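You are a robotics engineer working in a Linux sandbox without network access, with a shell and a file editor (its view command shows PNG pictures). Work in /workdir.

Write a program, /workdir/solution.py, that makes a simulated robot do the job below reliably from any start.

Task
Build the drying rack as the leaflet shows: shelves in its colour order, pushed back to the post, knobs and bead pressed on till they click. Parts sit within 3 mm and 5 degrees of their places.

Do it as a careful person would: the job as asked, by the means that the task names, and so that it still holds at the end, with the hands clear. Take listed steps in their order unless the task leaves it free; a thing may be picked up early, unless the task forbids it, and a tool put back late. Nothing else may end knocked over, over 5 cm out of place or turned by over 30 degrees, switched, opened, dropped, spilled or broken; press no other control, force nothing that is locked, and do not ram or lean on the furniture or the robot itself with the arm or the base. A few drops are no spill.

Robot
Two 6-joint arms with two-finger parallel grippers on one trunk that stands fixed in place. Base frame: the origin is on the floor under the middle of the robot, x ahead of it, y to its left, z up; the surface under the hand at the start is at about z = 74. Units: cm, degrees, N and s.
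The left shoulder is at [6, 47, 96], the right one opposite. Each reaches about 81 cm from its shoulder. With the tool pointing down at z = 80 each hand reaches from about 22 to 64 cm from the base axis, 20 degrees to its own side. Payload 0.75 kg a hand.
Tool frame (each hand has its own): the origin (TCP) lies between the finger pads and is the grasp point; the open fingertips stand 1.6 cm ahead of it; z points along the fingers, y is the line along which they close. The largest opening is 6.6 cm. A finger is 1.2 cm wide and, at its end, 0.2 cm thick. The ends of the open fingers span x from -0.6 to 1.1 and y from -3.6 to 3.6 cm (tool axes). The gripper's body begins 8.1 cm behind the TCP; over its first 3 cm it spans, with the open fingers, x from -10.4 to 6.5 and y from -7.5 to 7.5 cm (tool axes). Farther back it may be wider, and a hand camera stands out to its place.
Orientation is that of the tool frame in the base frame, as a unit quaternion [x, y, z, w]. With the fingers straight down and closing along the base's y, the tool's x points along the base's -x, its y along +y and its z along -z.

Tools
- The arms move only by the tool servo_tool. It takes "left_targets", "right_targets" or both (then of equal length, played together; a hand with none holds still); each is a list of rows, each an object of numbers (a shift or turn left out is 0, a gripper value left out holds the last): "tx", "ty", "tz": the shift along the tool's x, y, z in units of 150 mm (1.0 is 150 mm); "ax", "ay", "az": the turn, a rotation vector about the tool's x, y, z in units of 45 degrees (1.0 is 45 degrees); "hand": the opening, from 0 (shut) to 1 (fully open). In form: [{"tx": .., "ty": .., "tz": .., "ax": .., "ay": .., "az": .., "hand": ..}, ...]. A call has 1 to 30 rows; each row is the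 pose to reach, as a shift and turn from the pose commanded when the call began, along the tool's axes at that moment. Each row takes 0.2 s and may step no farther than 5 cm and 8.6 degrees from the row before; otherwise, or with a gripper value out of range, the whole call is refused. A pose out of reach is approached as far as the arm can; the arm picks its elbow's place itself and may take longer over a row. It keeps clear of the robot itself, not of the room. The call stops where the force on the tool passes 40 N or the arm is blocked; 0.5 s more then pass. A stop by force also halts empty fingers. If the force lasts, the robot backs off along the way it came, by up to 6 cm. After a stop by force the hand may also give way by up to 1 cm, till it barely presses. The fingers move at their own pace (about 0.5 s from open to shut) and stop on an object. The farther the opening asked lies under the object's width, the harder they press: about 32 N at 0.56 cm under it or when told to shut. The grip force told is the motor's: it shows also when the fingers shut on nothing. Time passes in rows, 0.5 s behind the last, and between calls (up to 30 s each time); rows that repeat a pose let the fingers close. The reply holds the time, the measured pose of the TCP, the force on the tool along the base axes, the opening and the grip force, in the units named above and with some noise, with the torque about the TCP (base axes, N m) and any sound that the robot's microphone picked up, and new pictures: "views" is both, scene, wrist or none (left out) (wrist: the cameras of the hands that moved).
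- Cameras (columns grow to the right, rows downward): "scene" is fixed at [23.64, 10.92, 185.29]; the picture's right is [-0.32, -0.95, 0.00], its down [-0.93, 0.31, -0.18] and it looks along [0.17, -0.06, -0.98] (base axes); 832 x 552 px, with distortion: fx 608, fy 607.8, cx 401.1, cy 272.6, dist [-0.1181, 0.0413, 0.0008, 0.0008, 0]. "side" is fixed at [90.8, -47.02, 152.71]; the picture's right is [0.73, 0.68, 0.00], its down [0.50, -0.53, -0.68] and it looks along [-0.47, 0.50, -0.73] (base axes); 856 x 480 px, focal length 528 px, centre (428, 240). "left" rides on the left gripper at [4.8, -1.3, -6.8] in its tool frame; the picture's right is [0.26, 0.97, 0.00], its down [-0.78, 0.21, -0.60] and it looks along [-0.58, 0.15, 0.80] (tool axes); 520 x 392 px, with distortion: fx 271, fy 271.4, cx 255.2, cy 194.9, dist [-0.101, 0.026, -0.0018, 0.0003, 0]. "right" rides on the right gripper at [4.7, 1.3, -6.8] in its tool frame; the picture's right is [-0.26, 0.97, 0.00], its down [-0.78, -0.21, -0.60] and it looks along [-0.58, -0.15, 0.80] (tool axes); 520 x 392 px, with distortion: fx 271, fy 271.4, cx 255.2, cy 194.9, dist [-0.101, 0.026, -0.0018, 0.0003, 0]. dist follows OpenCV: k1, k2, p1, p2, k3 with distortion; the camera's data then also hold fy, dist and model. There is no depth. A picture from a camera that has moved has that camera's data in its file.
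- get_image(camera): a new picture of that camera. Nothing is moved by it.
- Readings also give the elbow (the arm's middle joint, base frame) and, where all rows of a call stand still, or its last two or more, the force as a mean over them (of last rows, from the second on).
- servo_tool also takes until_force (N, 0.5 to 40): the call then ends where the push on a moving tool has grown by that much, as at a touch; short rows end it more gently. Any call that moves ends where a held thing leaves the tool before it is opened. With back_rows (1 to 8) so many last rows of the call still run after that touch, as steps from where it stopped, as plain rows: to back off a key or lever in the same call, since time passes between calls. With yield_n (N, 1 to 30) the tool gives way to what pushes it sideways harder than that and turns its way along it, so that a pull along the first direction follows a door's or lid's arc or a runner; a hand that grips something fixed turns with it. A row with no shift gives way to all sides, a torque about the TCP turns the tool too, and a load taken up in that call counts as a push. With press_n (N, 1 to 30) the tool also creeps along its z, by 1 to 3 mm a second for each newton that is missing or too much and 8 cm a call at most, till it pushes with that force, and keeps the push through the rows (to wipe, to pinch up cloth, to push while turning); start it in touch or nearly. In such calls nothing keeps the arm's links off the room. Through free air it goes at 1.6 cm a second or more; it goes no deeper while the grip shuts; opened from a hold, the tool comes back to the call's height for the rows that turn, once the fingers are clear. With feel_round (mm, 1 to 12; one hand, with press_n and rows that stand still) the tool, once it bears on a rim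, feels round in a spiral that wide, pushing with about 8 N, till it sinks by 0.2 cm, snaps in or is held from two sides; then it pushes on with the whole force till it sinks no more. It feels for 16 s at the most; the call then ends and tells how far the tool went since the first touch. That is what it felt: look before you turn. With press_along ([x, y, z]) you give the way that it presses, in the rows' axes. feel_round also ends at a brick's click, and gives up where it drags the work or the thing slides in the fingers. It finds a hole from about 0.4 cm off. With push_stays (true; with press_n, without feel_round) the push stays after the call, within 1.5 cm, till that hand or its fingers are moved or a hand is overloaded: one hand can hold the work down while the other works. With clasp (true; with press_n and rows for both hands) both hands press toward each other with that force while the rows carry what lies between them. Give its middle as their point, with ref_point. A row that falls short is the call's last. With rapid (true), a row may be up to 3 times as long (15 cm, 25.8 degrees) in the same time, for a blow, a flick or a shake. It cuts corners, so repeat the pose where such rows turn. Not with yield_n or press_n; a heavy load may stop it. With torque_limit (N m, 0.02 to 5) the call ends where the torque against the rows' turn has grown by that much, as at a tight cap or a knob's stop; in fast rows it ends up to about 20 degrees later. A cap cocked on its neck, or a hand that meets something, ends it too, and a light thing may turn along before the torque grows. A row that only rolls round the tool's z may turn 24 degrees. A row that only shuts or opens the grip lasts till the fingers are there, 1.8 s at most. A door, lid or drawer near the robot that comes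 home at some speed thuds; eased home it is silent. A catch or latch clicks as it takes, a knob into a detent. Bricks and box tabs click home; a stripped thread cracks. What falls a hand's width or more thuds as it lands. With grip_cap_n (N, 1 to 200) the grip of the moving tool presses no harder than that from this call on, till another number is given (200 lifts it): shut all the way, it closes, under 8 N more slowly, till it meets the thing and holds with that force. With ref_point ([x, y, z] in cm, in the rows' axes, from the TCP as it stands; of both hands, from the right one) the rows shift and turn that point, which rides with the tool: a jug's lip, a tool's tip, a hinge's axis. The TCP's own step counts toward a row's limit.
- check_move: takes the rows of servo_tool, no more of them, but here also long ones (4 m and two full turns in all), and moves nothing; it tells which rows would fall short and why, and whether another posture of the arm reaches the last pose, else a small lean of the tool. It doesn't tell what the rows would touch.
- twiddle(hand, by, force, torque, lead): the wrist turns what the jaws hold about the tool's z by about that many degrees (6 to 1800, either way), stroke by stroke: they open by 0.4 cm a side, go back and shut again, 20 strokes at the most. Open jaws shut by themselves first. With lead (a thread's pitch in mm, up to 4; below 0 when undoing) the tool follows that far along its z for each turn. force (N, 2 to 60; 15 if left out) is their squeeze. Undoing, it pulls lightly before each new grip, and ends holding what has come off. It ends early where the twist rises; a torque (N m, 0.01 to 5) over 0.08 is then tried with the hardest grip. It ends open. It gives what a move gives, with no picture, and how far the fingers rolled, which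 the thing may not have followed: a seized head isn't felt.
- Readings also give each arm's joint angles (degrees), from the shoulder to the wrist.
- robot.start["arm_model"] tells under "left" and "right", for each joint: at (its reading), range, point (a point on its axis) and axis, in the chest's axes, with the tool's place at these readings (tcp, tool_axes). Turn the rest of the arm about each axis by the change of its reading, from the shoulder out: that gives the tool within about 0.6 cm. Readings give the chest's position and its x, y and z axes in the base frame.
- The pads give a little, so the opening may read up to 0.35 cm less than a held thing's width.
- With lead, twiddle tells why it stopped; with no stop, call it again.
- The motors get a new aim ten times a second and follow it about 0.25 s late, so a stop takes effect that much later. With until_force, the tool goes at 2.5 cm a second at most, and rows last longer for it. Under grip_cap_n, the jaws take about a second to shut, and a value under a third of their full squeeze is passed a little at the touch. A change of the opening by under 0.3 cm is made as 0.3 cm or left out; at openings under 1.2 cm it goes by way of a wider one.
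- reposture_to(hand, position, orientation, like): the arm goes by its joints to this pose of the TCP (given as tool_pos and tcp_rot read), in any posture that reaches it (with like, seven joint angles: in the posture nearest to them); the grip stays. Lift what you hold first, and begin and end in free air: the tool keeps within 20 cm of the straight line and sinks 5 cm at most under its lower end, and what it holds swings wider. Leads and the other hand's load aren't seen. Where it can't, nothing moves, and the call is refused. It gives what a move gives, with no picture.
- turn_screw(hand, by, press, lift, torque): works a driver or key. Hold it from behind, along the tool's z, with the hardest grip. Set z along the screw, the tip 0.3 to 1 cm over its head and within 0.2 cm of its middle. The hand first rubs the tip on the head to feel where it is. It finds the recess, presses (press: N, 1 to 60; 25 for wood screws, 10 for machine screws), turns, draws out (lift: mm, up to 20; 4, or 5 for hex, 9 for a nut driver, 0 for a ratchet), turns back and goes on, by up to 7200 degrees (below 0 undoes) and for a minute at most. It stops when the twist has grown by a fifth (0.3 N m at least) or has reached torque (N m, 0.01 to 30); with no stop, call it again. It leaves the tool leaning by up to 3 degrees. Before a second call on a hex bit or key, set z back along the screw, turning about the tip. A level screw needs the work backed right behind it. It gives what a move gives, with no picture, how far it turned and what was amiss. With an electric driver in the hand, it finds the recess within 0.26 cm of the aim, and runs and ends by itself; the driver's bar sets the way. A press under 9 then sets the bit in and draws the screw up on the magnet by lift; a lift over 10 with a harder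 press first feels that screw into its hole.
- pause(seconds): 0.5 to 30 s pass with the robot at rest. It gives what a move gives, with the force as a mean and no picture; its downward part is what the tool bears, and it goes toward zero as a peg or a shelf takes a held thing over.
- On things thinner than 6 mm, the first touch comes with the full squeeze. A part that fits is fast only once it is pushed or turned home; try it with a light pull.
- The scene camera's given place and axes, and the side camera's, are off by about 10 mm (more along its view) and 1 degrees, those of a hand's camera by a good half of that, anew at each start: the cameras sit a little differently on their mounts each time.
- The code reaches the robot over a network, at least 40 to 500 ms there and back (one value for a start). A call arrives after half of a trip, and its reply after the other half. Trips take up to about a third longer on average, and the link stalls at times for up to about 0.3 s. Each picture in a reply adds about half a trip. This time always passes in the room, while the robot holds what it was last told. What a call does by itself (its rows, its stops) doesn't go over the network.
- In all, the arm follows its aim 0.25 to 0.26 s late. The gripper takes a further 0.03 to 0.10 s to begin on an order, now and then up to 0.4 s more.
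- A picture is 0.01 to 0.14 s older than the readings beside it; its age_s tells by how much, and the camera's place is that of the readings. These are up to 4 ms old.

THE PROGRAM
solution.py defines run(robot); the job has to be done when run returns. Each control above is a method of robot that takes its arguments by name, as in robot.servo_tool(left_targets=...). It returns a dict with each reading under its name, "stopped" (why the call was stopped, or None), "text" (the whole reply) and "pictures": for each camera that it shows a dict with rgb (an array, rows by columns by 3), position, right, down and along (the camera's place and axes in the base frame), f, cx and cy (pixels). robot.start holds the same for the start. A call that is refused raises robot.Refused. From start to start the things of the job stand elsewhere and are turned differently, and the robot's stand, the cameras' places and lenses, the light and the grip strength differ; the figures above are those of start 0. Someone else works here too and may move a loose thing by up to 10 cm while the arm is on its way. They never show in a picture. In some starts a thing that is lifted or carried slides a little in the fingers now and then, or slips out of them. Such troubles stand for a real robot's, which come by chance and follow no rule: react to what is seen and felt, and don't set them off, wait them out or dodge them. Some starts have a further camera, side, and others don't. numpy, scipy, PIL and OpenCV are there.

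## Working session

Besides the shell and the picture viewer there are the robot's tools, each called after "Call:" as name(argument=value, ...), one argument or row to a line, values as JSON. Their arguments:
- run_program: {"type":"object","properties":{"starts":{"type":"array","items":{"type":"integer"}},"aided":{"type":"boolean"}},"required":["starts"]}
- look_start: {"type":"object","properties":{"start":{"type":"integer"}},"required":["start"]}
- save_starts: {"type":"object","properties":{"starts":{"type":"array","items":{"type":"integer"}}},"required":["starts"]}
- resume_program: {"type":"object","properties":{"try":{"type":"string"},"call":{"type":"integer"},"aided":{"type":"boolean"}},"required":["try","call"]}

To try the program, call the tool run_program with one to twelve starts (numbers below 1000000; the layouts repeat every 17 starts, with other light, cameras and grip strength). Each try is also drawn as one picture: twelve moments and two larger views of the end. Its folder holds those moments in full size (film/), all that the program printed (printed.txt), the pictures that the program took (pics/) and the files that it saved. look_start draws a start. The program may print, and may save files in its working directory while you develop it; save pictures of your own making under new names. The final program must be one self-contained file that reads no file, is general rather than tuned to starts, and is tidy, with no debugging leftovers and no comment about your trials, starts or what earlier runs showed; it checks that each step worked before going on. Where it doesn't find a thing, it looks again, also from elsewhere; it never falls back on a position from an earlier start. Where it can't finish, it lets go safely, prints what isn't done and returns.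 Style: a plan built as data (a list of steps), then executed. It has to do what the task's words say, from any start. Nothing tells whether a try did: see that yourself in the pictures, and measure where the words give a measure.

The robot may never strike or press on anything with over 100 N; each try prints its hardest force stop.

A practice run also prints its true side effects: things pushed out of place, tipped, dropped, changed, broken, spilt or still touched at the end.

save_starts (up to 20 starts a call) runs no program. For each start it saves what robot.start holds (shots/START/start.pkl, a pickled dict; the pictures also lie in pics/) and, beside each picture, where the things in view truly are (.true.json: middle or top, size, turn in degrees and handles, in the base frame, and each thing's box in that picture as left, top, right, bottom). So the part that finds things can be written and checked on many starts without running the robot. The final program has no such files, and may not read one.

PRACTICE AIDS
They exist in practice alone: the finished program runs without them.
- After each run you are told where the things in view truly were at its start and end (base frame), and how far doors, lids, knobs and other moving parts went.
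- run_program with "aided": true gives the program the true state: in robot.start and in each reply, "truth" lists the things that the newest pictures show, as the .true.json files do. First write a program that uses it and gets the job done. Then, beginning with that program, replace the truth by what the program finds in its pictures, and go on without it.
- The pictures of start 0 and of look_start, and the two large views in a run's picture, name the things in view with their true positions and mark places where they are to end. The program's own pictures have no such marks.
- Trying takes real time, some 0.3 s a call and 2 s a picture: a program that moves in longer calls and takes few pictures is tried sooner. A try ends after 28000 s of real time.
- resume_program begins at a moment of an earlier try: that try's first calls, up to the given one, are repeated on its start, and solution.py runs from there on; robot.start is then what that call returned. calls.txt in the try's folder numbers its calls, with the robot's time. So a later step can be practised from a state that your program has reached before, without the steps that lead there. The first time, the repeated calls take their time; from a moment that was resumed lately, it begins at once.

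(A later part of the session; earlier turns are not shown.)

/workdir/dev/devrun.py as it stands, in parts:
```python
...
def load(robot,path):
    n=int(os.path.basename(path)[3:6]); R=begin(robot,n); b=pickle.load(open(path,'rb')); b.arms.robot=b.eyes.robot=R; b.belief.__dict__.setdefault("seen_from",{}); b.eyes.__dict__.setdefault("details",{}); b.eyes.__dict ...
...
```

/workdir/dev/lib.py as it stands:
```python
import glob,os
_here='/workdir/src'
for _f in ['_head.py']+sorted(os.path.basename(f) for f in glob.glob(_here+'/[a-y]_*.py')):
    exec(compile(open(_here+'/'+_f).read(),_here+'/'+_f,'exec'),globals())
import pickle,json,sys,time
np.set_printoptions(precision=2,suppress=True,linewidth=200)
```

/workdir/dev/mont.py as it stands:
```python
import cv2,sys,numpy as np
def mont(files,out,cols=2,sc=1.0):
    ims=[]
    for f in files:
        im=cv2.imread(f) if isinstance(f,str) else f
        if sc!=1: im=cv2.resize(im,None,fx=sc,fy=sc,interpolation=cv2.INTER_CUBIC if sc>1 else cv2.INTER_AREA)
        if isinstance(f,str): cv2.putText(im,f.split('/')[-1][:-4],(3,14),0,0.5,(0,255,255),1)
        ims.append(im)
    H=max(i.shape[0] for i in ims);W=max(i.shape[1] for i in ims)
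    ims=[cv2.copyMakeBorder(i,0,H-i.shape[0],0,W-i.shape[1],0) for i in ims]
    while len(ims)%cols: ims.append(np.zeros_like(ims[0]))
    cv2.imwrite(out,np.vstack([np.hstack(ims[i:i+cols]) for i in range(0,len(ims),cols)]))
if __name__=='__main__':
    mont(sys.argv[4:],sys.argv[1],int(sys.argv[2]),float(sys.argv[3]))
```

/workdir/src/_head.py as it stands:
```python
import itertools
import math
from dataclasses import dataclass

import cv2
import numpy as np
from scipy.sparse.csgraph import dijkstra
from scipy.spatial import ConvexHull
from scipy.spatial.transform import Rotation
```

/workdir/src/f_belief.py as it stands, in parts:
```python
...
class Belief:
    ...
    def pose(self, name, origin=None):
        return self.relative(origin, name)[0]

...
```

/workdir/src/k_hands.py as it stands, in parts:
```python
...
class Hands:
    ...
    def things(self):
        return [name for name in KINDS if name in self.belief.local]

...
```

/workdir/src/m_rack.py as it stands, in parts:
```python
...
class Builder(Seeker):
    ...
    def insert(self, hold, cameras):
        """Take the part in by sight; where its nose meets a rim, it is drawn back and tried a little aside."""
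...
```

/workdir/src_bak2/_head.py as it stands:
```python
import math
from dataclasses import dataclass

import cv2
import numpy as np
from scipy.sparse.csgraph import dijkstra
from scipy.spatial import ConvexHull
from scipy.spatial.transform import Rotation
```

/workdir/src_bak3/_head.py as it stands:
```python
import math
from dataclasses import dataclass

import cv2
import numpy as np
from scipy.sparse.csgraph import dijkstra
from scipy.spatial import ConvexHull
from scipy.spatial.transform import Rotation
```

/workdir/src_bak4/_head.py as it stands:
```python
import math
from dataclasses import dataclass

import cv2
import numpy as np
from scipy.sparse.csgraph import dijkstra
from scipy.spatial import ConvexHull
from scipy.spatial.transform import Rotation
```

Call:
run_program(
  starts=[51,66,60,53],
)

```text
start 51: the program ran to its end; ended at 523 s after 355 calls; force stops 0; side effects: none; picture: runs/033_start51/film.png
truly, at the start (base frame, cm): rack base middle [51.2, 2.3, 75.0], turned -22.0 degrees; side panel middle [54.0, 43.1, 85.4], turned -90.0 degrees; side panel middle [51.9, -39.0, 85.4], turned 87.0 degrees; stop post middle [50.5, 19.5, 82.1], turned -90.0 degrees; yoke middle [55.4, -25.1, 76.0], turned -93.0 degrees; handle rod middle [57.1, 27.9, 76.1], turned 0.0 degrees; slatted shelf middle [40.0, 20.5, 75.5], turned 95.0 degrees; slatted shelf middle [35.4, -33.3, 75.5], turned -93.0 degrees; slatted shelf middle [37.3, 48.2, 75.4], turned 90.0 degrees; slatted shelf middle [36.2, -18.8, 75.5], turned -93.0 degrees; end bead middle [49.3, -15.3, 75.7], turned 177.0 degrees; shelf knob middle [61.6, 16.3, 75.2], turned 131.0 degrees; shelf knob middle [46.6, -10.9, 75.3], turned -178.0 degrees; shelf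 knob middle [63.3, 24.3, 74.9], turned 24.0 degrees; shelf knob middle [48.2, -27.5, 75.5], turned -37.0 degrees; rack board middle [42.6, -26.4, 75.1], turned -93.0 degrees
truly, at the end (base frame, cm): rack base middle [42.7, 2.2, 75.0], turned -78.0 degrees; side panel middle [40.6, 7.6, 85.1], turned -77.0 degrees; side panel middle [43.1, -3.5, 85.2], turned 103.0 degrees; stop post middle [48.3, 3.4, 81.7], turned -134.0 degrees; yoke middle [41.9, 2.0, 91.4], turned -78.0 degrees; handle rod middle [41.6, 4.8, 93.8], turned -13.0 degrees; slatted shelf middle [40.0, 20.5, 75.5], turned 95.0 degrees; slatted shelf middle [35.4, -33.3, 75.5], turned -93.0 degrees; slatted shelf middle [37.3, 48.2, 75.4], turned 90.0 degrees; slatted shelf middle [36.2, -18.8, 75.5], turned -93.0 degrees; end bead middle [42.4, -9.5, 75.1], turned 130.0 degrees; shelf knob middle [61.6, 16.3, 75.2], turned 130.0 degrees; shelf knob middle [46.6, -10.9, 75.3], turned -178.0 degrees; shelf knob middle [63.3, 24.3, 74.9], turned 24.0 degrees; shelf knob middle [48.2, -27.5, 75.5], turned -37.0 degrees
press the bead on: the bead is not where it was
press the bead on: no hand can push the bead
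press the bead on: no hand can push the rod
press the bead on: no hand can push the rod
press the bead on: no hand can push the rod
press the bead on: no hand can push the rod
press the bead on: no hand can push the rod
press the bead on: no hand can push the rod
failed press the bead on

start 66: the program ran to its end; ended at 278 s after 155 calls; force stops 0; side effects: none; picture: runs/033_start66/film.png
truly, at the start (base frame, cm): rack base middle [49.6, -3.4, 75.0], turned -90.0 degrees; side panel middle [49.0, 38.1, 85.4], turned -90.0 degrees; side panel middle [49.0, -44.1, 85.4], turned 90.0 degrees; stop post middle [45.5, 14.5, 82.1], turned -90.0 degrees; yoke middle [51.8, -30.0, 76.0], turned -90.0 degrees; handle rod middle [52.1, 22.9, 76.1], turned 0.0 degrees; slatted shelf middle [32.2, 18.7, 75.5], turned -90.0 degrees; slatted shelf middle [32.2, -39.3, 75.5], turned -90.0 degrees; slatted shelf middle [31.0, 40.8, 75.5], turned 169.0 degrees; slatted shelf middle [32.2, -24.7, 75.5], turned -90.0 degrees; end bead middle [45.1, -20.5, 75.7], turned -180.0 degrees; shelf knob middle [46.1, 18.3, 75.5], turned 0.0 degrees; shelf knob middle [34.8, -13.0, 74.9], turned -35.0 degrees; shelf knob middle [58.1, 26.2, 74.9], turned 79.0 degrees; shelf knob middle [45.0, -36.0, 75.5], turned 90.0 degrees; rack board middle [39.0, 26.0, 75.1], turned -90.0 degrees
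truly, at the end (base frame, cm): rack base middle [42.3, 0.2, 75.0], turned -82.0 degrees; side panel middle [40.7, 5.7, 85.1], turned -82.0 degrees; side panel middle [42.3, -5.6, 85.1], turned 98.0 degrees; stop post middle [47.1, -1.4, 82.8], turned -125.0 degrees; yoke middle [51.8, -30.0, 76.0], turned -90.0 degrees; handle rod middle [52.1, 22.9, 76.1], turned 0.0 degrees; slatted shelf middle [32.2, 18.7, 75.5], turned -90.0 degrees; slatted shelf middle [32.2, -39.3, 75.5], turned -90.0 degrees; slatted shelf middle [31.0, 40.8, 75.5], turned 169.0 degrees; slatted shelf middle [32.2, -24.7, 75.5], turned -90.0 degrees; end bead middle [45.1, -20.5, 75.7], turned -180.0 degrees; shelf knob middle [46.1, 18.3, 75.5], turned 1.0 degrees; shelf knob middle [34.8, -13.0, 74.9], turned -35.0 degrees; shelf knob middle [58.1, 26.2, 74.9], turned 79.0 degrees; shelf knob middle [45.0, -36.0, 75.5], turned 90.0 degrees; rack board middle [39.0, 26.0, 75.1], turned -90.0 degrees
fit the post: out of the left arm's reach
fit the post: out of the left arm's reach
fit the post: out of the left arm's reach
fit the post: out of the left arm's reach
fit the post: out of the left arm's reach
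fit the post: out of the left arm's reach
fit the post: out of the left arm's reach
fit the post: out of the left arm's reach
while letting go: out of the left arm's reach
failed fit the post

start 60: the program ran to its end; ended at 460 s after 306 calls; force stops 0; side effects: none; picture: runs/033_start60/film.png
truly, at the start (base frame, cm): rack base middle [41.2, -5.2, 75.0], turned 16.0 degrees; side panel middle [49.0, 38.1, 85.4], turned -90.0 degrees; side panel middle [49.0, -44.1, 85.4], turned 90.0 degrees; stop post middle [45.5, 14.5, 82.1], turned -90.0 degrees; yoke middle [51.8, -30.0, 76.0], turned -90.0 degrees; handle rod middle [52.1, 22.9, 76.1], turned 0.0 degrees; slatted shelf middle [32.2, 18.7, 75.5], turned -90.0 degrees; slatted shelf middle [31.5, -40.8, 75.5], turned -166.0 degrees; slatted shelf middle [31.5, 39.2, 75.5], turned -159.0 degrees; slatted shelf middle [32.2, -24.7, 75.5], turned -90.0 degrees; end bead middle [45.1, -20.5, 75.7], turned -180.0 degrees; shelf knob middle [48.1, 29.5, 75.5], turned 117.0 degrees; shelf knob middle [43.1, -27.6, 75.5], turned -152.0 degrees; shelf knob middle [56.3, 12.9, 75.2], turned -53.0 degrees; shelf knob middle [43.1, -48.7, 74.9], turned -56.0 degrees; rack board middle [39.0, -32.0, 75.1], turned -90.0 degrees
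truly, at the end (base frame, cm): rack base middle [41.7, -0.1, 75.0], turned -80.0 degrees; side panel middle [40.0, 5.3, 85.1], turned -80.0 degrees; side panel middle [41.8, -5.9, 85.1], turned 99.0 degrees; stop post middle [47.2, 0.8, 81.7], turned -21.0 degrees; yoke middle [40.9, -0.3, 91.5], turned 99.0 degrees; handle rod middle [40.9, -0.2, 94.1], turned 10.0 degrees; slatted shelf middle [32.2, 18.7, 75.5], turned -90.0 degrees; slatted shelf middle [31.5, -40.8, 75.5], turned -166.0 degrees; slatted shelf middle [31.5, 39.2, 75.5], turned -159.0 degrees; slatted shelf middle [32.2, -24.7, 75.5], turned -90.0 degrees; end bead middle [42.3, -8.3, 94.1], turned -170.0 degrees; shelf knob middle [48.1, 29.5, 75.5], turned 117.0 degrees; shelf knob middle [43.1, -27.6, 75.5], turned -152.0 degrees; shelf knob middle [56.3, 12.9, 75.2], turned -54.0 degrees; shelf knob middle [43.1, -48.7, 74.9], turned -56.0 degrees
slide shelf 1 in: no hand can take the blue shelf to its place (0, 0)
slide shelf 1 in: no hand can take the blue shelf to its place (0, 0)
slide shelf 1 in: no hand can take the blue shelf to its place (0, 0)
slide shelf 1 in: no hand can take the blue shelf to its place (0, 0)
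slide shelf 1 in: no hand can take the blue shelf to its place (0, 0)
slide shelf 1 in: no hand can take the blue shelf to its place (0, 0)
slide shelf 1 in: no hand can take the blue shelf to its place (0, 0)
slide shelf 1 in: no hand can take the blue shelf to its place (0, 0)
failed slide shelf 1 in

start 53: the program ran to its end; ended at 572 s after 335 calls; force stops 0; side effects: none; picture: runs/033_start53/film.png
truly, at the start (base frame, cm): rack base middle [44.8, 6.2, 75.0], turned 25.0 degrees; side panel middle [54.0, 48.1, 85.4], turned -90.0 degrees; side panel middle [54.0, -34.1, 85.4], turned 90.0 degrees; stop post middle [50.5, 24.5, 82.1], turned -90.0 degrees; yoke middle [56.8, -20.0, 76.0], turned -90.0 degrees; handle rod middle [57.1, 32.9, 76.1], turned 0.0 degrees; slatted shelf middle [37.2, 28.7, 75.5], turned -90.0 degrees; slatted shelf middle [37.2, -29.3, 75.5], turned -90.0 degrees; slatted shelf middle [37.0, 47.7, 75.5], turned -29.0 degrees; slatted shelf middle [37.2, -14.7, 75.5], turned -90.0 degrees; end bead middle [50.1, -10.5, 75.7], turned -180.0 degrees; shelf knob middle [62.2, 39.1, 75.0], turned 90.0 degrees; shelf knob middle [50.0, -18.0, 75.5], turned 90.0 degrees; shelf knob middle [51.4, 39.9, 75.5], turned -62.0 degrees; shelf knob middle [48.9, -23.8, 75.5], turned 118.0 degrees; rack board middle [44.0, 36.0, 75.1], turned -90.0 degrees
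truly, at the end (base frame, cm): rack base middle [42.6, 3.2, 75.0], turned -88.0 degrees; side panel middle [41.5, 8.8, 85.1], turned -88.0 degrees; side panel middle [42.0, -2.5, 85.1], turned 92.0 degrees; stop post middle [48.2, 3.4, 81.7], turned -166.0 degrees; yoke middle [41.8, 3.2, 91.4], turned -88.0 degrees; handle rod middle [41.8, 3.3, 94.1], turned 2.0 degrees; slatted shelf middle [37.2, 28.7, 75.5], turned -90.0 degrees; slatted shelf middle [37.2, -29.3, 75.5], turned -90.0 degrees; slatted shelf middle [37.0, 47.7, 75.5], turned -29.0 degrees; slatted shelf middle [37.3, -14.7, 75.5], turned -90.0 degrees; end bead middle [42.0, -4.9, 94.1], turned -178.0 degrees; shelf knob middle [62.2, 39.1, 75.0], turned 90.0 degrees; shelf knob middle [50.0, -18.0, 75.5], turned 90.0 degrees; shelf knob middle [51.4, 39.9, 75.5], turned -62.0 degrees; shelf knob middle [48.9, -23.8, 75.5], turned 118.0 degrees
slide shelf 1 in: no hand can take the blue shelf to its place (0, 0)
slide shelf 1 in: no hand can take the blue shelf to its place (0, 0)
slide shelf 1 in: no hand can take the blue shelf to its place (0, 0)
slide shelf 1 in: no hand can take the blue shelf to its place (0, 0)
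slide shelf 1 in: no hand can take the blue shelf to its place (0, 0)
slide shelf 1 in: no hand can take the blue shelf to its place (0, 0)
slide shelf 1 in: no hand can take the blue shelf to its place (0, 0)
slide shelf 1 in: no hand can take the blue shelf to its place (0, 0)
failed slide shelf 1 in
```

```bash
cd /workdir; python dev/summ.py runs/033_*
```

```text
033_start51 survey@0 23s; leaflet@9 0s; base@10 69s gr2; LP@42 39s; RP@71 54s pe2 w1; post@112 55s pe3 w2; yoke@151 43s; rod@181 129s pe4 w6 po1; bead@287 92s po1 N4 T:the bead is not where it was,thud,T:no hand can push the bead,T:no hand can push the rod,T:no hand can push the rod,T:no hand can push the rod,T:no hand can push the rod,T:no hand can push the rod,T:no hand can push the rod
033_start53 survey@0 22s; leaflet@9 0s; base@10 76s gr2; LP@41 62s pe2 w2; RP@77 64s pe2 w2; post@116 73s pe3 w2; yoke@160 62s; rod@199 88s pe2 po1; bead@261 92s po2 N12 snap; blueS@317 15s T:no hand can take the blue shelf to its place (0, 0,T:no hand can take the blue shelf to its place (0, 0,T:no hand can take the blue shelf to its place (0, 0,T:no hand can take the blue shelf to its place (0, 0,T:no hand can take the blue shelf to its place (0, 0,T:no hand can take the blue shelf to its place (0, 0,T:no hand can take the blue shelf to its place (0, 0,T:no hand can take the blue shelf to its place (0, 0
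033_start60 survey@0 22s; leaflet@9 0s; base@10 70s gr2; LP@42 43s w1; RP@72 45s w1; post@104 38s; yoke@130 51s; rod@168 79s pe2 w1 po1; bead@233 81s w1 po2 N12 snap; blueS@288 12s T:no hand can take the blue shelf to its place (0, 0,T:no hand can take the blue shelf to its place (0, 0,T:no hand can take the blue shelf to its place (0, 0,T:no hand can take the blue shelf to its place (0, 0,T:no hand can take the blue shelf to its place (0, 0,T:no hand can take the blue shelf to its place (0, 0,T:no hand can take the blue shelf to its place (0, 0,T:no hand can take the blue shelf to its place (0, 0
033_start66 survey@0 24s; leaflet@9 0s; base@10 80s gr2; LP@44 47s w1; RP@75 60s w2; post@113 51s T:out of the left arm's reach,T:out of the left arm's reach,T:out of the left arm's reach,T:out of the left arm's reach,T:out of the left arm's reach,T:out of the left arm's reach,T:out of the left arm's reach,T:out of the left arm's reach
```

```bash
cd /workdir && cat dev/lg.sh; W=150 bash dev/lg.sh 033_start51 "rod" | tail -42;  W=150 bash dev/lg.sh 033_start51 "bead" XXX | head -90
```

```text
# usage: lg.sh run step-regex next-regex [grep -v pattern]
awk "/STEP $2/{f=1;next} /STEP /{f=0} f" /workdir/runs/$1/log.txt | grep -v "${3:- see }" | sed "s/ sd \[.*//; s/  */ /g; s/\[ /[/g; s/ \]/]/g; s/'//g; s/[()]//g; s/, / /g" | cut -c1-${W:-150}
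 215 336.3 nose 13.07 [0. 0.03 -0.03] [2.46 0.19 0.33] [2.6 -0.7 2.1]
 216 339.5 nose 8.45 [0. 0.01 -0.21] [0.13 0.35 -0.32] [-8.8 7.5 -2.4]
 218 339.5 nose 9.12 [-0. -0.02 0.14] [-0.12 -1.13 -0.47] [-8.8 7.5 -2.4]
 219 342.2 nose 8.33 [0. -0.03 -0.04] [0.35 0.15 -0.4] [-7.6 8.2 -1.9]
 221 342.2 nose 8.37 [-0. -0. 0.07] [0.33 -0.34 -0.42] [-7.6 8.2 -1.9]
 222 345.4 nose 4.12 [0. -0.05 -0.13] [-0.02 0.35 -0.31] [-8.2 10.4 -1.8]
 224 345.4 nose 3.80 [-0. -0.05 0.55] [0.88 -3.26 -0.51] [-8.2 10.4 -1.8]
 226 345.4 nose 3.73 [-0. -0.09 0.69] [0.74 -3.92 -0.7] [-8.2 10.4 -1.8]
 226 345.4 note peck rod 2.5 [0. 0.] mouth [0.02 -0.02 -0.02]
 229 349.4 nose 3.00 [0. 0.04 -0.08] [2.17 0.02 -0.12] [-8.6 10.3 -1.7]
 230 351.9 nose 2.06 [0. 0.06 -0.15] [0.25 0.52 -0.25] [-11.7 14.4 -1.6]
 232 351.9 nose 2.38 [0. 0.04 -0.22] [0.5 0.77 -0.28] [-11.7 14.4 -1.6]
 233 356.7 note wiggled
 235 356.7 nose 2.40 [0. 0.02 -0.2] [-0.62 0.95 -0.41] [-5.7 7.7 -2.2]
 235 356.7 note peck rod 2.5 [0. 0.] mouth [0.02 -0.01 -0.01]
 238 360.5 nose 2.81 [0. 0.1 -0.11] [0.09 0.19 0.09] [-9.9 9.7 -1.6]
 239 363.2 nose 2.06 [0. 0.07 -0.17] [-0.21 0.48 0.] [-10.7 13.9 -3.0]
 241 363.2 nose 2.42 [0. 0.11 -0.18] [-0.05 0.65 0.05] [-10.7 13.9 -3.0]
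 242 368.0 note wiggled
 244 368.0 nose 2.43 [0. 0.05 -0.18] [-0.95 1.09 -0.21] [-7.3 9.4 -4.3]
 244 368.0 note peck rod 2.5 [0. 0.] mouth [0.03 -0.02 -0.01]
 247 371.7 nose 2.45 [-0. 0.1 -0.05] [0.01 0.19 0.] [-8.8 10.0 -3.7]
 250 375.5 nose 2.86 [-0. 0.01 0.16] [-0.98 -0.6 -0.19] [-8.7 9.6 -2.6]
 251 378.1 nose 1.85 [-0. -0.01 0.05] [0.06 -0.03 0.11] [-9.3 10.6 -3.0]
 253 378.1 nose 2.37 [-0. 0. 0.02] [-0.04 0.11 0.01] [-9.3 10.6 -3.0]
 254 382.9 note wiggled
 256 382.9 nose 1.63 [0. -0.12 0.12] [-0.23 -0.41 -0.15] [-4.1 4.6 -2.6]
 257 385.5 nose 0.84 [0. 0.02 -0.05] [0.1 0.32 0.1] [-8.7 12.0 -2.8]
 259 385.5 nose 1.47 [-0. 0.03 -0.02] [0.07 0.13 0.01] [-8.7 12.0 -2.8]
 260 388.0 nose 0.92 [0. 0.04 -0.09] [-0.3 0.54 -0.09] [-12.6 15.7 -1.8]
 262 388.0 nose 1.38 [-0. 0.07 -0.06] [-0.21 0.23 -0.09] [-12.6 15.7 -1.8]
 263 392.9 note wiggled
 265 392.9 nose 1.38 [-0. 0.05 -0.05] [-0.39 0.5 0.01] [-3.4 4.7 -0.4]
 266 395.8 nose 0.69 [-0. 0.07 0.04] [0.27 0.62 0.03] [-12.7 16.5 -0.3]
 268 395.8 nose 1.31 [-0. 0.06 -0.01] [0.11 -0.41 0.17] [-12.7 16.5 -0.3]
 269 400.6 note wiggled
 271 400.6 nose 1.32 [-0. 0.06 0.05] [1.65 0.2 0.01] [-2.7 2.9 -2.6]
 272 403.4 nose 0.33 [-0. 0.09 -0.09] [0.13 0.46 0.03] [-12.5 16.7 -4.3]
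 274 403.4 nose 0.51 [-0. 0.08 0.02] [0.28 0.1 0.03] [-12.5 16.7 -4.3]
 278 406.9 seat rod [-0.85 0.08 -0.02 0.24 -0.01 -0.38]
 284 417.5 miss poke [-0.01 -0.02 -0.03]
 287 420.7 seat rod [0.13 0.08 0.01 0.15 0.04 -0.44]
 287 420.7 note choice bead right cost 0.3 grip 4 stops 2
 289 425.5 see right bead sup 0.37 n 80 far 12 sur 1 [-0.02 -0.03 0.16 0.02 -0.08 0.22]
 289 425.5 TROUBLE the bead is not where it was
 294 435.1 see scene base sup 0.45 n 544 far 109 sur 3 [0.15 -0.08 0.04 0.3 -0.12 0.07]
 294 435.1 see scene left board sup 0.84 n 336 far 122 sur 5 [-0.03 -0.08 0.06 0.1 0.1 0.15]
 294 435.1 see scene right board sup 0.85 n 338 far 124 sur 1 [-0.06 0.05 -0.03 -0.03 -0.04 -0.11]
 294 435.1 see scene blue shelf sup 0.92 n 625 far 120 sur 1 [-0.04 -0.04 0.16 0.24 -0.34 0.03]
 294 435.1 see scene green shelf sup 0.82 n 527 far 127 sur 0 [0.11 0.02 0.36 0.11 0.07 -0.04]
 294 435.1 see scene yellow shelf sup 0.80 n 537 far 127 sur 1 [-0.12 -0. 0.3 0.04 -0.04 -0.11]
 294 435.1 see scene red shelf sup 0.88 n 530 far 123 sur 0 [0.06 0.01 0.31 0.16 0.15 -0.01]
 297 439.1 spot scene bead [0.93 0.0] [48.8 -21.8 75.7] 
 299 444.5 see right right board sup 0.85 n 189 far 20 sur 2 [0.04 -0. 0.06 0.06 -0.13 0.23]
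 299 444.5 note fits [0.6 0.61 0.58 0.6 0.6 0.62 0.62 0.9 0.85 0.48 0.83 0.89 0.87 0.88 0.84 0.47 0.84 0.9 0.91]
 299 444.5 hole bead 1.02 slant -0.05
 299 444.5 see right bead sup 0.92 n 59 far 15 sur 1 [0.02 -0.06 0.12 0.56 -0.23 -0.35]
 299 444.5 note lie 18 lead 0.02 slant -0.05
 301 448.1 see right right board sup 0.73 n 94 far 25 sur 7 [0.03 0.11 0. -0.68 -0.03 -0.62]
 301 448.1 note fits [0.81 0.79 0.84 0.83 0.65 0.54 0.53 0.89 0.85 0.57 0.58 0.65 0.66 0.54 0.41 0.43 0.71 0.77 0.8]
 301 448.1 hole bead 0.98 slant 0.78
 301 448.1 see right bead sup 0.86 n 66 far 16 sur 2 [-0.06 -0.01 -0.03 0.85 0.76 1.8]
 301 448.1 note lie 7 lead 0.25 slant 0.78
 301 448.1 note choice bead right cost 0.4 grip 4 stops 2
 303 451.6 see right bead sup 0.91 n 77 far 12 sur 4 [-0.07 0.12 0.07 1.85 -0.85 1.04]
 307 457.0 miss take [0.12 0.06 0.05]
 309 459.1 note grip bead 2.08 for 2.20 force 25.7
 311 460.9 see right bead sup 0.90 n 74 far 8 sur 4 [0.01 -0.03 0.09 2.21 -0.65 0.21]
 314 466.6 see right base sup 0.45 n 314 far 21 sur 3 [0.13 0.1 0.09 -0.14 0.1 0.54]
 314 466.6 see right bead sup 0.80 n 79 far 8 sur 2 [0. -0.01 0.01 1.24 -0.29 -0.09]
 315 466.6 see left base sup 0.39 n 760 far 18 sur 24 [-0.34 -0.07 0.07 -0.88 1.08 -0.91]
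 315 466.6 see left rod sup 0.56 n 198 far 18 sur 40 [0.36 -0.3 -0.22 1.46 -1.51 3.91]
 315 466.6 see left bead sup 0.73 n 51 far 21 sur 4 [0.06 -0.03 0.11 -0.31 0.47 -1.06]
 315 466.6 see left mouth sup 0.28 n 29 far 19 sur 6 [-0.03 0.05 -0.01 0.03 -0.47 -0.29]
 315 466.6 nose 3.98 [0.24 1.2 0.] [-4.82 0.84 0.12] [-0.4 -1.0 -5.0]
 317 469.9 see right rod sup 0.30 n 70 far 9 sur 12 [0.08 0.45 0.07 -0.39 0.05 0.11]
 317 469.9 see right bead sup 0.88 n 78 far 8 sur 2 [0.01 -0.01 0.01 0.78 -0.29 0.23]
 318 469.9 see left rod sup 0.55 n 200 far 18 sur 1 [-0.02 0.02 -0.05 0.07 -0.72 -0.12]
 318 469.9 see left bead sup 0.75 n 50 far 20 sur 3 [0.02 0.04 0.07 -0.27 0.15 -0.83]
 318 469.9 nose 1.62 [0.1 0.11 0.] [-0.17 0.4 1.73] [-1.2 -1.3 -2.0]
 320 475.8 see left rod sup 0.34 n 66 far 12 sur 10 [-0.3 0.02 -0.13 0.02 0.46 1.89]
 325 482.6 miss poke [-0.01 -0.1 -0.12]
 325 482.6 note peck bead 1.0 [0. 0.] mouth [0. 0. 0.]
 327 485.1 see right rod sup 0.36 n 61 far 8 sur 7 [-0.11 -0.04 -0.1 -1.33 -0.59 1.62]
 327 485.1 see right bead sup 0.84 n 78 far 8 sur 0 [0. -0.01 0.03 0.89 -0.27 0.11]
 327 485.1 nose 1.68 [-0.12 -0.22 0.] [-0.3 -0.22 0.93] [-0.5 -0.9 -1.6]
 329 487.9 see right rod sup 0.33 n 62 far 8 sur 11 [-0.22 0.02 -0.12 -1.49 -0.45 1.42]
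 329 487.9 see right bead sup 0.88 n 79 far 8 sur 0 [0. -0.01 0.02 0.68 -0.23 0.15]
 329 487.9 nose 1.53 [0.14 -0.04 0.] [-0.05 -0.23 1.7] [2.7 1.9 -0.8]
 330 490.2 nose 0.68 [0.08 -0.02 0.] [-0.17 -0.02 0.08] [-9.6 -7.9 -0.9]
 331 490.2 see right rod sup 0.42 n 63 far 9 sur 16 [0.27 0.61 0.16 0.63 -0.23 0.08]
 331 490.2 see right bead sup 0.83 n 81 far 8 sur 0 [-0. -0.02 0.03 0.7 -0.25 0.21]
 331 490.2 nose 0.03 [-0.02 0.01 0.] [-0.53 -0.1 0.27] [-9.6 -7.9 -0.9]
 332 492.0 press 2 sunk 0.09 right [0.05 0.1  0.01 0.21 0.04 -0.04] [6.7 1.3 -1.6] left [0.05 -0.17 0.05 -0.39 -0.1  -0.03] [-3.2 6.0 1.3]
 333 493.5 press 4 sunk 0.68 right [-0.33 0.54 0.07 0.07 -0.09 0.52] [-8.5 -8.2 -1.5] left [-0.05 -0.35 -0.06 0.16 0.33 -0.58] [-5.7 6.0 -0.1]
 335 496.4 ! servo_tool None {heard: thud}
 337 498.4 see right rod sup 0.47 n 92 far 12 sur 97 [-0.29 -0.89 -0.29 -0.6 0.33 -0.69]
 337 498.4 see right bead sup 0.51 n 73 far 12 sur 16 [-0.09 -0.84 -0.54 0.24 0.26 -1.03]
 337 498.4 seat bead [-0.04 0.15 -1.56 0.31 1.11 0.35]
 337 498.4 TROUBLE no hand can push the bead
 341 504.1 TROUBLE no hand can push the rod
 343 505.8 TROUBLE no hand can push the rod
 345 507.5 TROUBLE no hand can push the rod
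 347 509.2 TROUBLE no hand can push the rod
 349 511.0 TROUBLE no hand can push the rod
 351 512.7 TROUBLE no hand can push the rod
 351 512.7 GIVE UP
```

```bash
cd /workdir && W=150 bash dev/lg.sh 033_start66 "post" XXX | head -60; python - <<'E'
import sys; sys.path.insert(0,'/workdir/dev')
from lib import *
import glob,lib
for s in (53,60):
    f=glob.glob(f'/workdir/runs/033_start{s}/ck_*blue_shelf.pkl')[0]; b=pickle.load(open(f,'rb'))
    print(s,len(b.clutter.centres),len(b.fixed))
    for n in b.things(): print(n,b.belief.parent[n],b.belief.pose(n)[:3,3],b.belief.pose(n)[:3,2])
E
```

```text
 113 217.4 note choice post left cost 1.1 grip 5 stops 2
 115 224.3 see left post sup 0.79 n 117 far 16 sur 2 [0.07 0.18 0.22 -1.27 -0.17 -0.01]
 121 232.3 miss take [0.1 -0.05 0.27]
 123 234.6 note grip post 1.05 for 1.19 force 33.5
 125 236.5 see left post sup 0.85 n 123 far 13 sur 0 [-0. 0. 0. -0.19 -0.09 -0.09]
 128 246.7 see left base sup 0.57 n 526 far 20 sur 1 [-0.06 0.07 0.04 0.09 0.02 -0.09]
 128 246.7 see left post sup 0.64 n 117 far 14 sur 3 [0.01 0.02 0.11 -0.05 -0. 0.]
 128 246.7 see left mouth sup 0.98 n 31 far 23 sur 0 [-0. 0.02 0.05 0. -0.03 0.01]
 128 246.7 see left nose sup 0.29 n 41 far 19 sur 13 [-0.23 0.05 0.05 -0.49 -0.62 -0.85]
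 129 246.7 see right base sup 0.61 n 603 far 16 sur 1 [-0.01 -0.06 0. -0.09 0.01 0.08]
 129 246.7 see right post sup 0.93 n 115 far 21 sur 3 [-0.08 -0.05 0.05 0.32 0.33 -0.33]
 129 246.7 see right mouth sup 0.90 n 41 far 26 sur 2 [-0.04 -0.02 0.06 -0.03 0.04 0.]
 129 246.7 see right nose sup 0.92 n 41 far 24 sur 3 [-0.09 -0.05 0.07 0.15 -0.14 -0.16]
 129 246.7 nose 4.54 [-0.14 0.13 -0.] [0.2 -0.12 0.21] [-11.3 10.6 -0.7]
 129 246.7 note peck post 1.8 [0. 0.] mouth [0.02 0.02 0.02]
 131 250.7 see left base sup 0.58 n 490 far 19 sur 0 [0.02 -0.01 0.01 0.07 0.11 0.06]
 131 250.7 see left post sup 0.61 n 118 far 14 sur 2 [-0.04 -0.05 0.01 0.42 -0.08 -0.19]
 131 250.7 see left nose sup 0.39 n 41 far 19 sur 15 [-0.21 -0.04 -0.12 0.06 -0.33 -0.52]
 132 250.7 see right base sup 0.62 n 601 far 16 sur 0 [0.02 0.02 -0.02 -0.07 0.06 0.08]
 132 250.7 see right post sup 0.84 n 105 far 22 sur 2 [-0.08 -0.07 0.04 0.21 0.24 -0.22]
 132 250.7 see right nose sup 0.78 n 41 far 24 sur 2 [-0.13 -0.05 0.05 0.1 -0.02 -0.11]
 132 250.7 nose 2.87 [0.27 -0.16 0.] [-0.99 -0.43 -0.09] [10.3 -9.3 1.5]
 134 254.3 see left base sup 0.56 n 465 far 18 sur 0 [0.02 0.01 -0.01 -0. 0.06 0.05]
 134 254.3 see left post sup 0.65 n 114 far 13 sur 162 [0.09 1. 0.98 -6.51 0.65 0.21]
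 134 254.3 see left nose sup 0.36 n 41 far 20 sur 10 [0.06 -0.21 -0.33 1.47 0.45 0.17]
 135 254.3 see right base sup 0.63 n 598 far 16 sur 0 [0.01 0.02 -0.01 -0.12 0.04 0.09]
 135 254.3 see right post sup 0.83 n 98 far 22 sur 92 [-0.41 1.26 0.23 -2.94 -1.61 5.22]
 135 254.3 see right nose sup 0.24 n 41 far 25 sur 30 [-0.44 0.06 -0.08 -0.78 -0.17 -0.53]
 135 254.3 nose 2.09 [1.14 0.19 0.] [0.93 -6.13 0.43] [12.6 -11.1 1.4]
 135 254.3 TROUBLE out of the left arms reach
 137 257.4 TROUBLE out of the left arms reach
 139 259.3 TROUBLE out of the left arms reach
 141 261.2 TROUBLE out of the left arms reach
 143 263.1 TROUBLE out of the left arms reach
 145 265.0 TROUBLE out of the left arms reach
 147 266.9 TROUBLE out of the left arms reach
 149 268.8 TROUBLE out of the left arms reach
 149 268.8 GIVE UP
53 38 1
base None [42.75  3.51 75.99] [0. 0. 1.]
left panel base [41.59  9.57 76.1 ] [ 0. -0.  1.]
right panel base [42.12 -2.64 76.07] [ 0.01 -0.    1.  ]
post base [48.38  3.7  74.38] [0. 0. 1.]
yoke base [42.    3.45 91.54] [-0.  0.  1.]
rod yoke [41.73 10.05 94.26] [ 0.03 -1.   -0.01]
bead rod [42.38 -4.96 94.17] [ 0.04 -1.    0.  ]
left board None [43.92 36.32 73.99] [0. 0. 1.]
right board None [ 44.33 -21.75  73.99] [ 0. -0.  1.]
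leaflet None [73.23  0.59 74.  ] [-0.    0.01  1.  ]
blue shelf None [39.61 29.23 74.12] [-0.01 -0.01  1.  ]
green shelf None [ 40.01 -29.17  74.15] [-0.02  0.02  1.  ]
yellow shelf None [38.01 50.34 74.16] [ 0.01 -0.01  1.  ]
red shelf None [ 39.85 -14.49  74.38] [-0.01 -0.01  1.  ]
blue knob None [62.06 39.36 74.79] [0. 0. 1.]
green knob None [ 50.44 -17.87  75.41] [0. 0. 1.]
yellow knob None [51.46 40.33 75.4 ] [0. 0. 1.]
red knob None [ 49.46 -23.68  75.42] [0. 0. 1.]
60 44 1
base None [42.36  0.44 75.98] [-0.  0.  1.]
left panel base [40.48  6.3  76.02] [0.01 0.   1.  ]
right panel base [42.59 -5.74 75.98] [ 0. -0.  1.]
post base [48.01  1.39 74.26] [-0. -0.  1.]
yoke base [41.61  0.21 91.49] [-0.01  0.    1.  ]
rod yoke [40.48  6.69 94.21] [ 0.16 -0.99 -0.02]
bead rod [42.92 -8.07 94.16] [ 0.17 -0.98  0.01]
left board None [39.43 26.38 73.98] [0. 0. 1.]
right board None [ 39.85 -31.55  74.03] [-0. -0.  1.]
leaflet None [65.24 -3.37 74.  ] [-0. -0.  1.]
blue shelf None [35.14 19.16 74.16] [-0.01 -0.01  1.  ]
green shelf None [ 33.01 -43.09  74.09] [0.   0.01 1.  ]
yellow shelf None [32.81 37.66 74.02] [-0.02 -0.01  1.  ]
red shelf None [ 35.4  -24.52  74.16] [-0.01  0.03  1.  ]
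blue knob None [48.59 29.96 75.44] [-0. -0.  1.]
green knob None [ 44.12 -27.25  75.32] [-0. -0.  1.]
yellow knob None [56.83 13.58 74.83] [-0. -0.  1.]
red knob None [ 43.96 -48.05  74.69] [-0. -0.  1.]
```

```bash
cd /workdir && ls runs/033_start51/ov | tail -32 | tr '\n' ' '; python dev/mont.py v/m2.jpg 3 0.55 runs/033_start51/ov/{277,278,287,314,315,317,318,320,327,329,331,337}_*.jpg
```

```text
259_right.jpg 261_left.jpg 262_right.jpg 264_left.jpg 265_right.jpg 267_left.jpg 268_right.jpg 270_left.jpg 271_right.jpg 273_left.jpg 274_right.jpg 277_left.jpg 278_right.jpg 280_left.jpg 287_left.jpg 289_right.jpg 294_scene.jpg 299_right.jpg 301_right.jpg 303_right.jpg 311_right.jpg 314_right.jpg 315_left.jpg 317_right.jpg 318_left.jpg 320_left.jpg 327_right.jpg 329_right.jpg 331_right.jpg 337_right.jpg hole_299_101.png hole_301_097.png 
```

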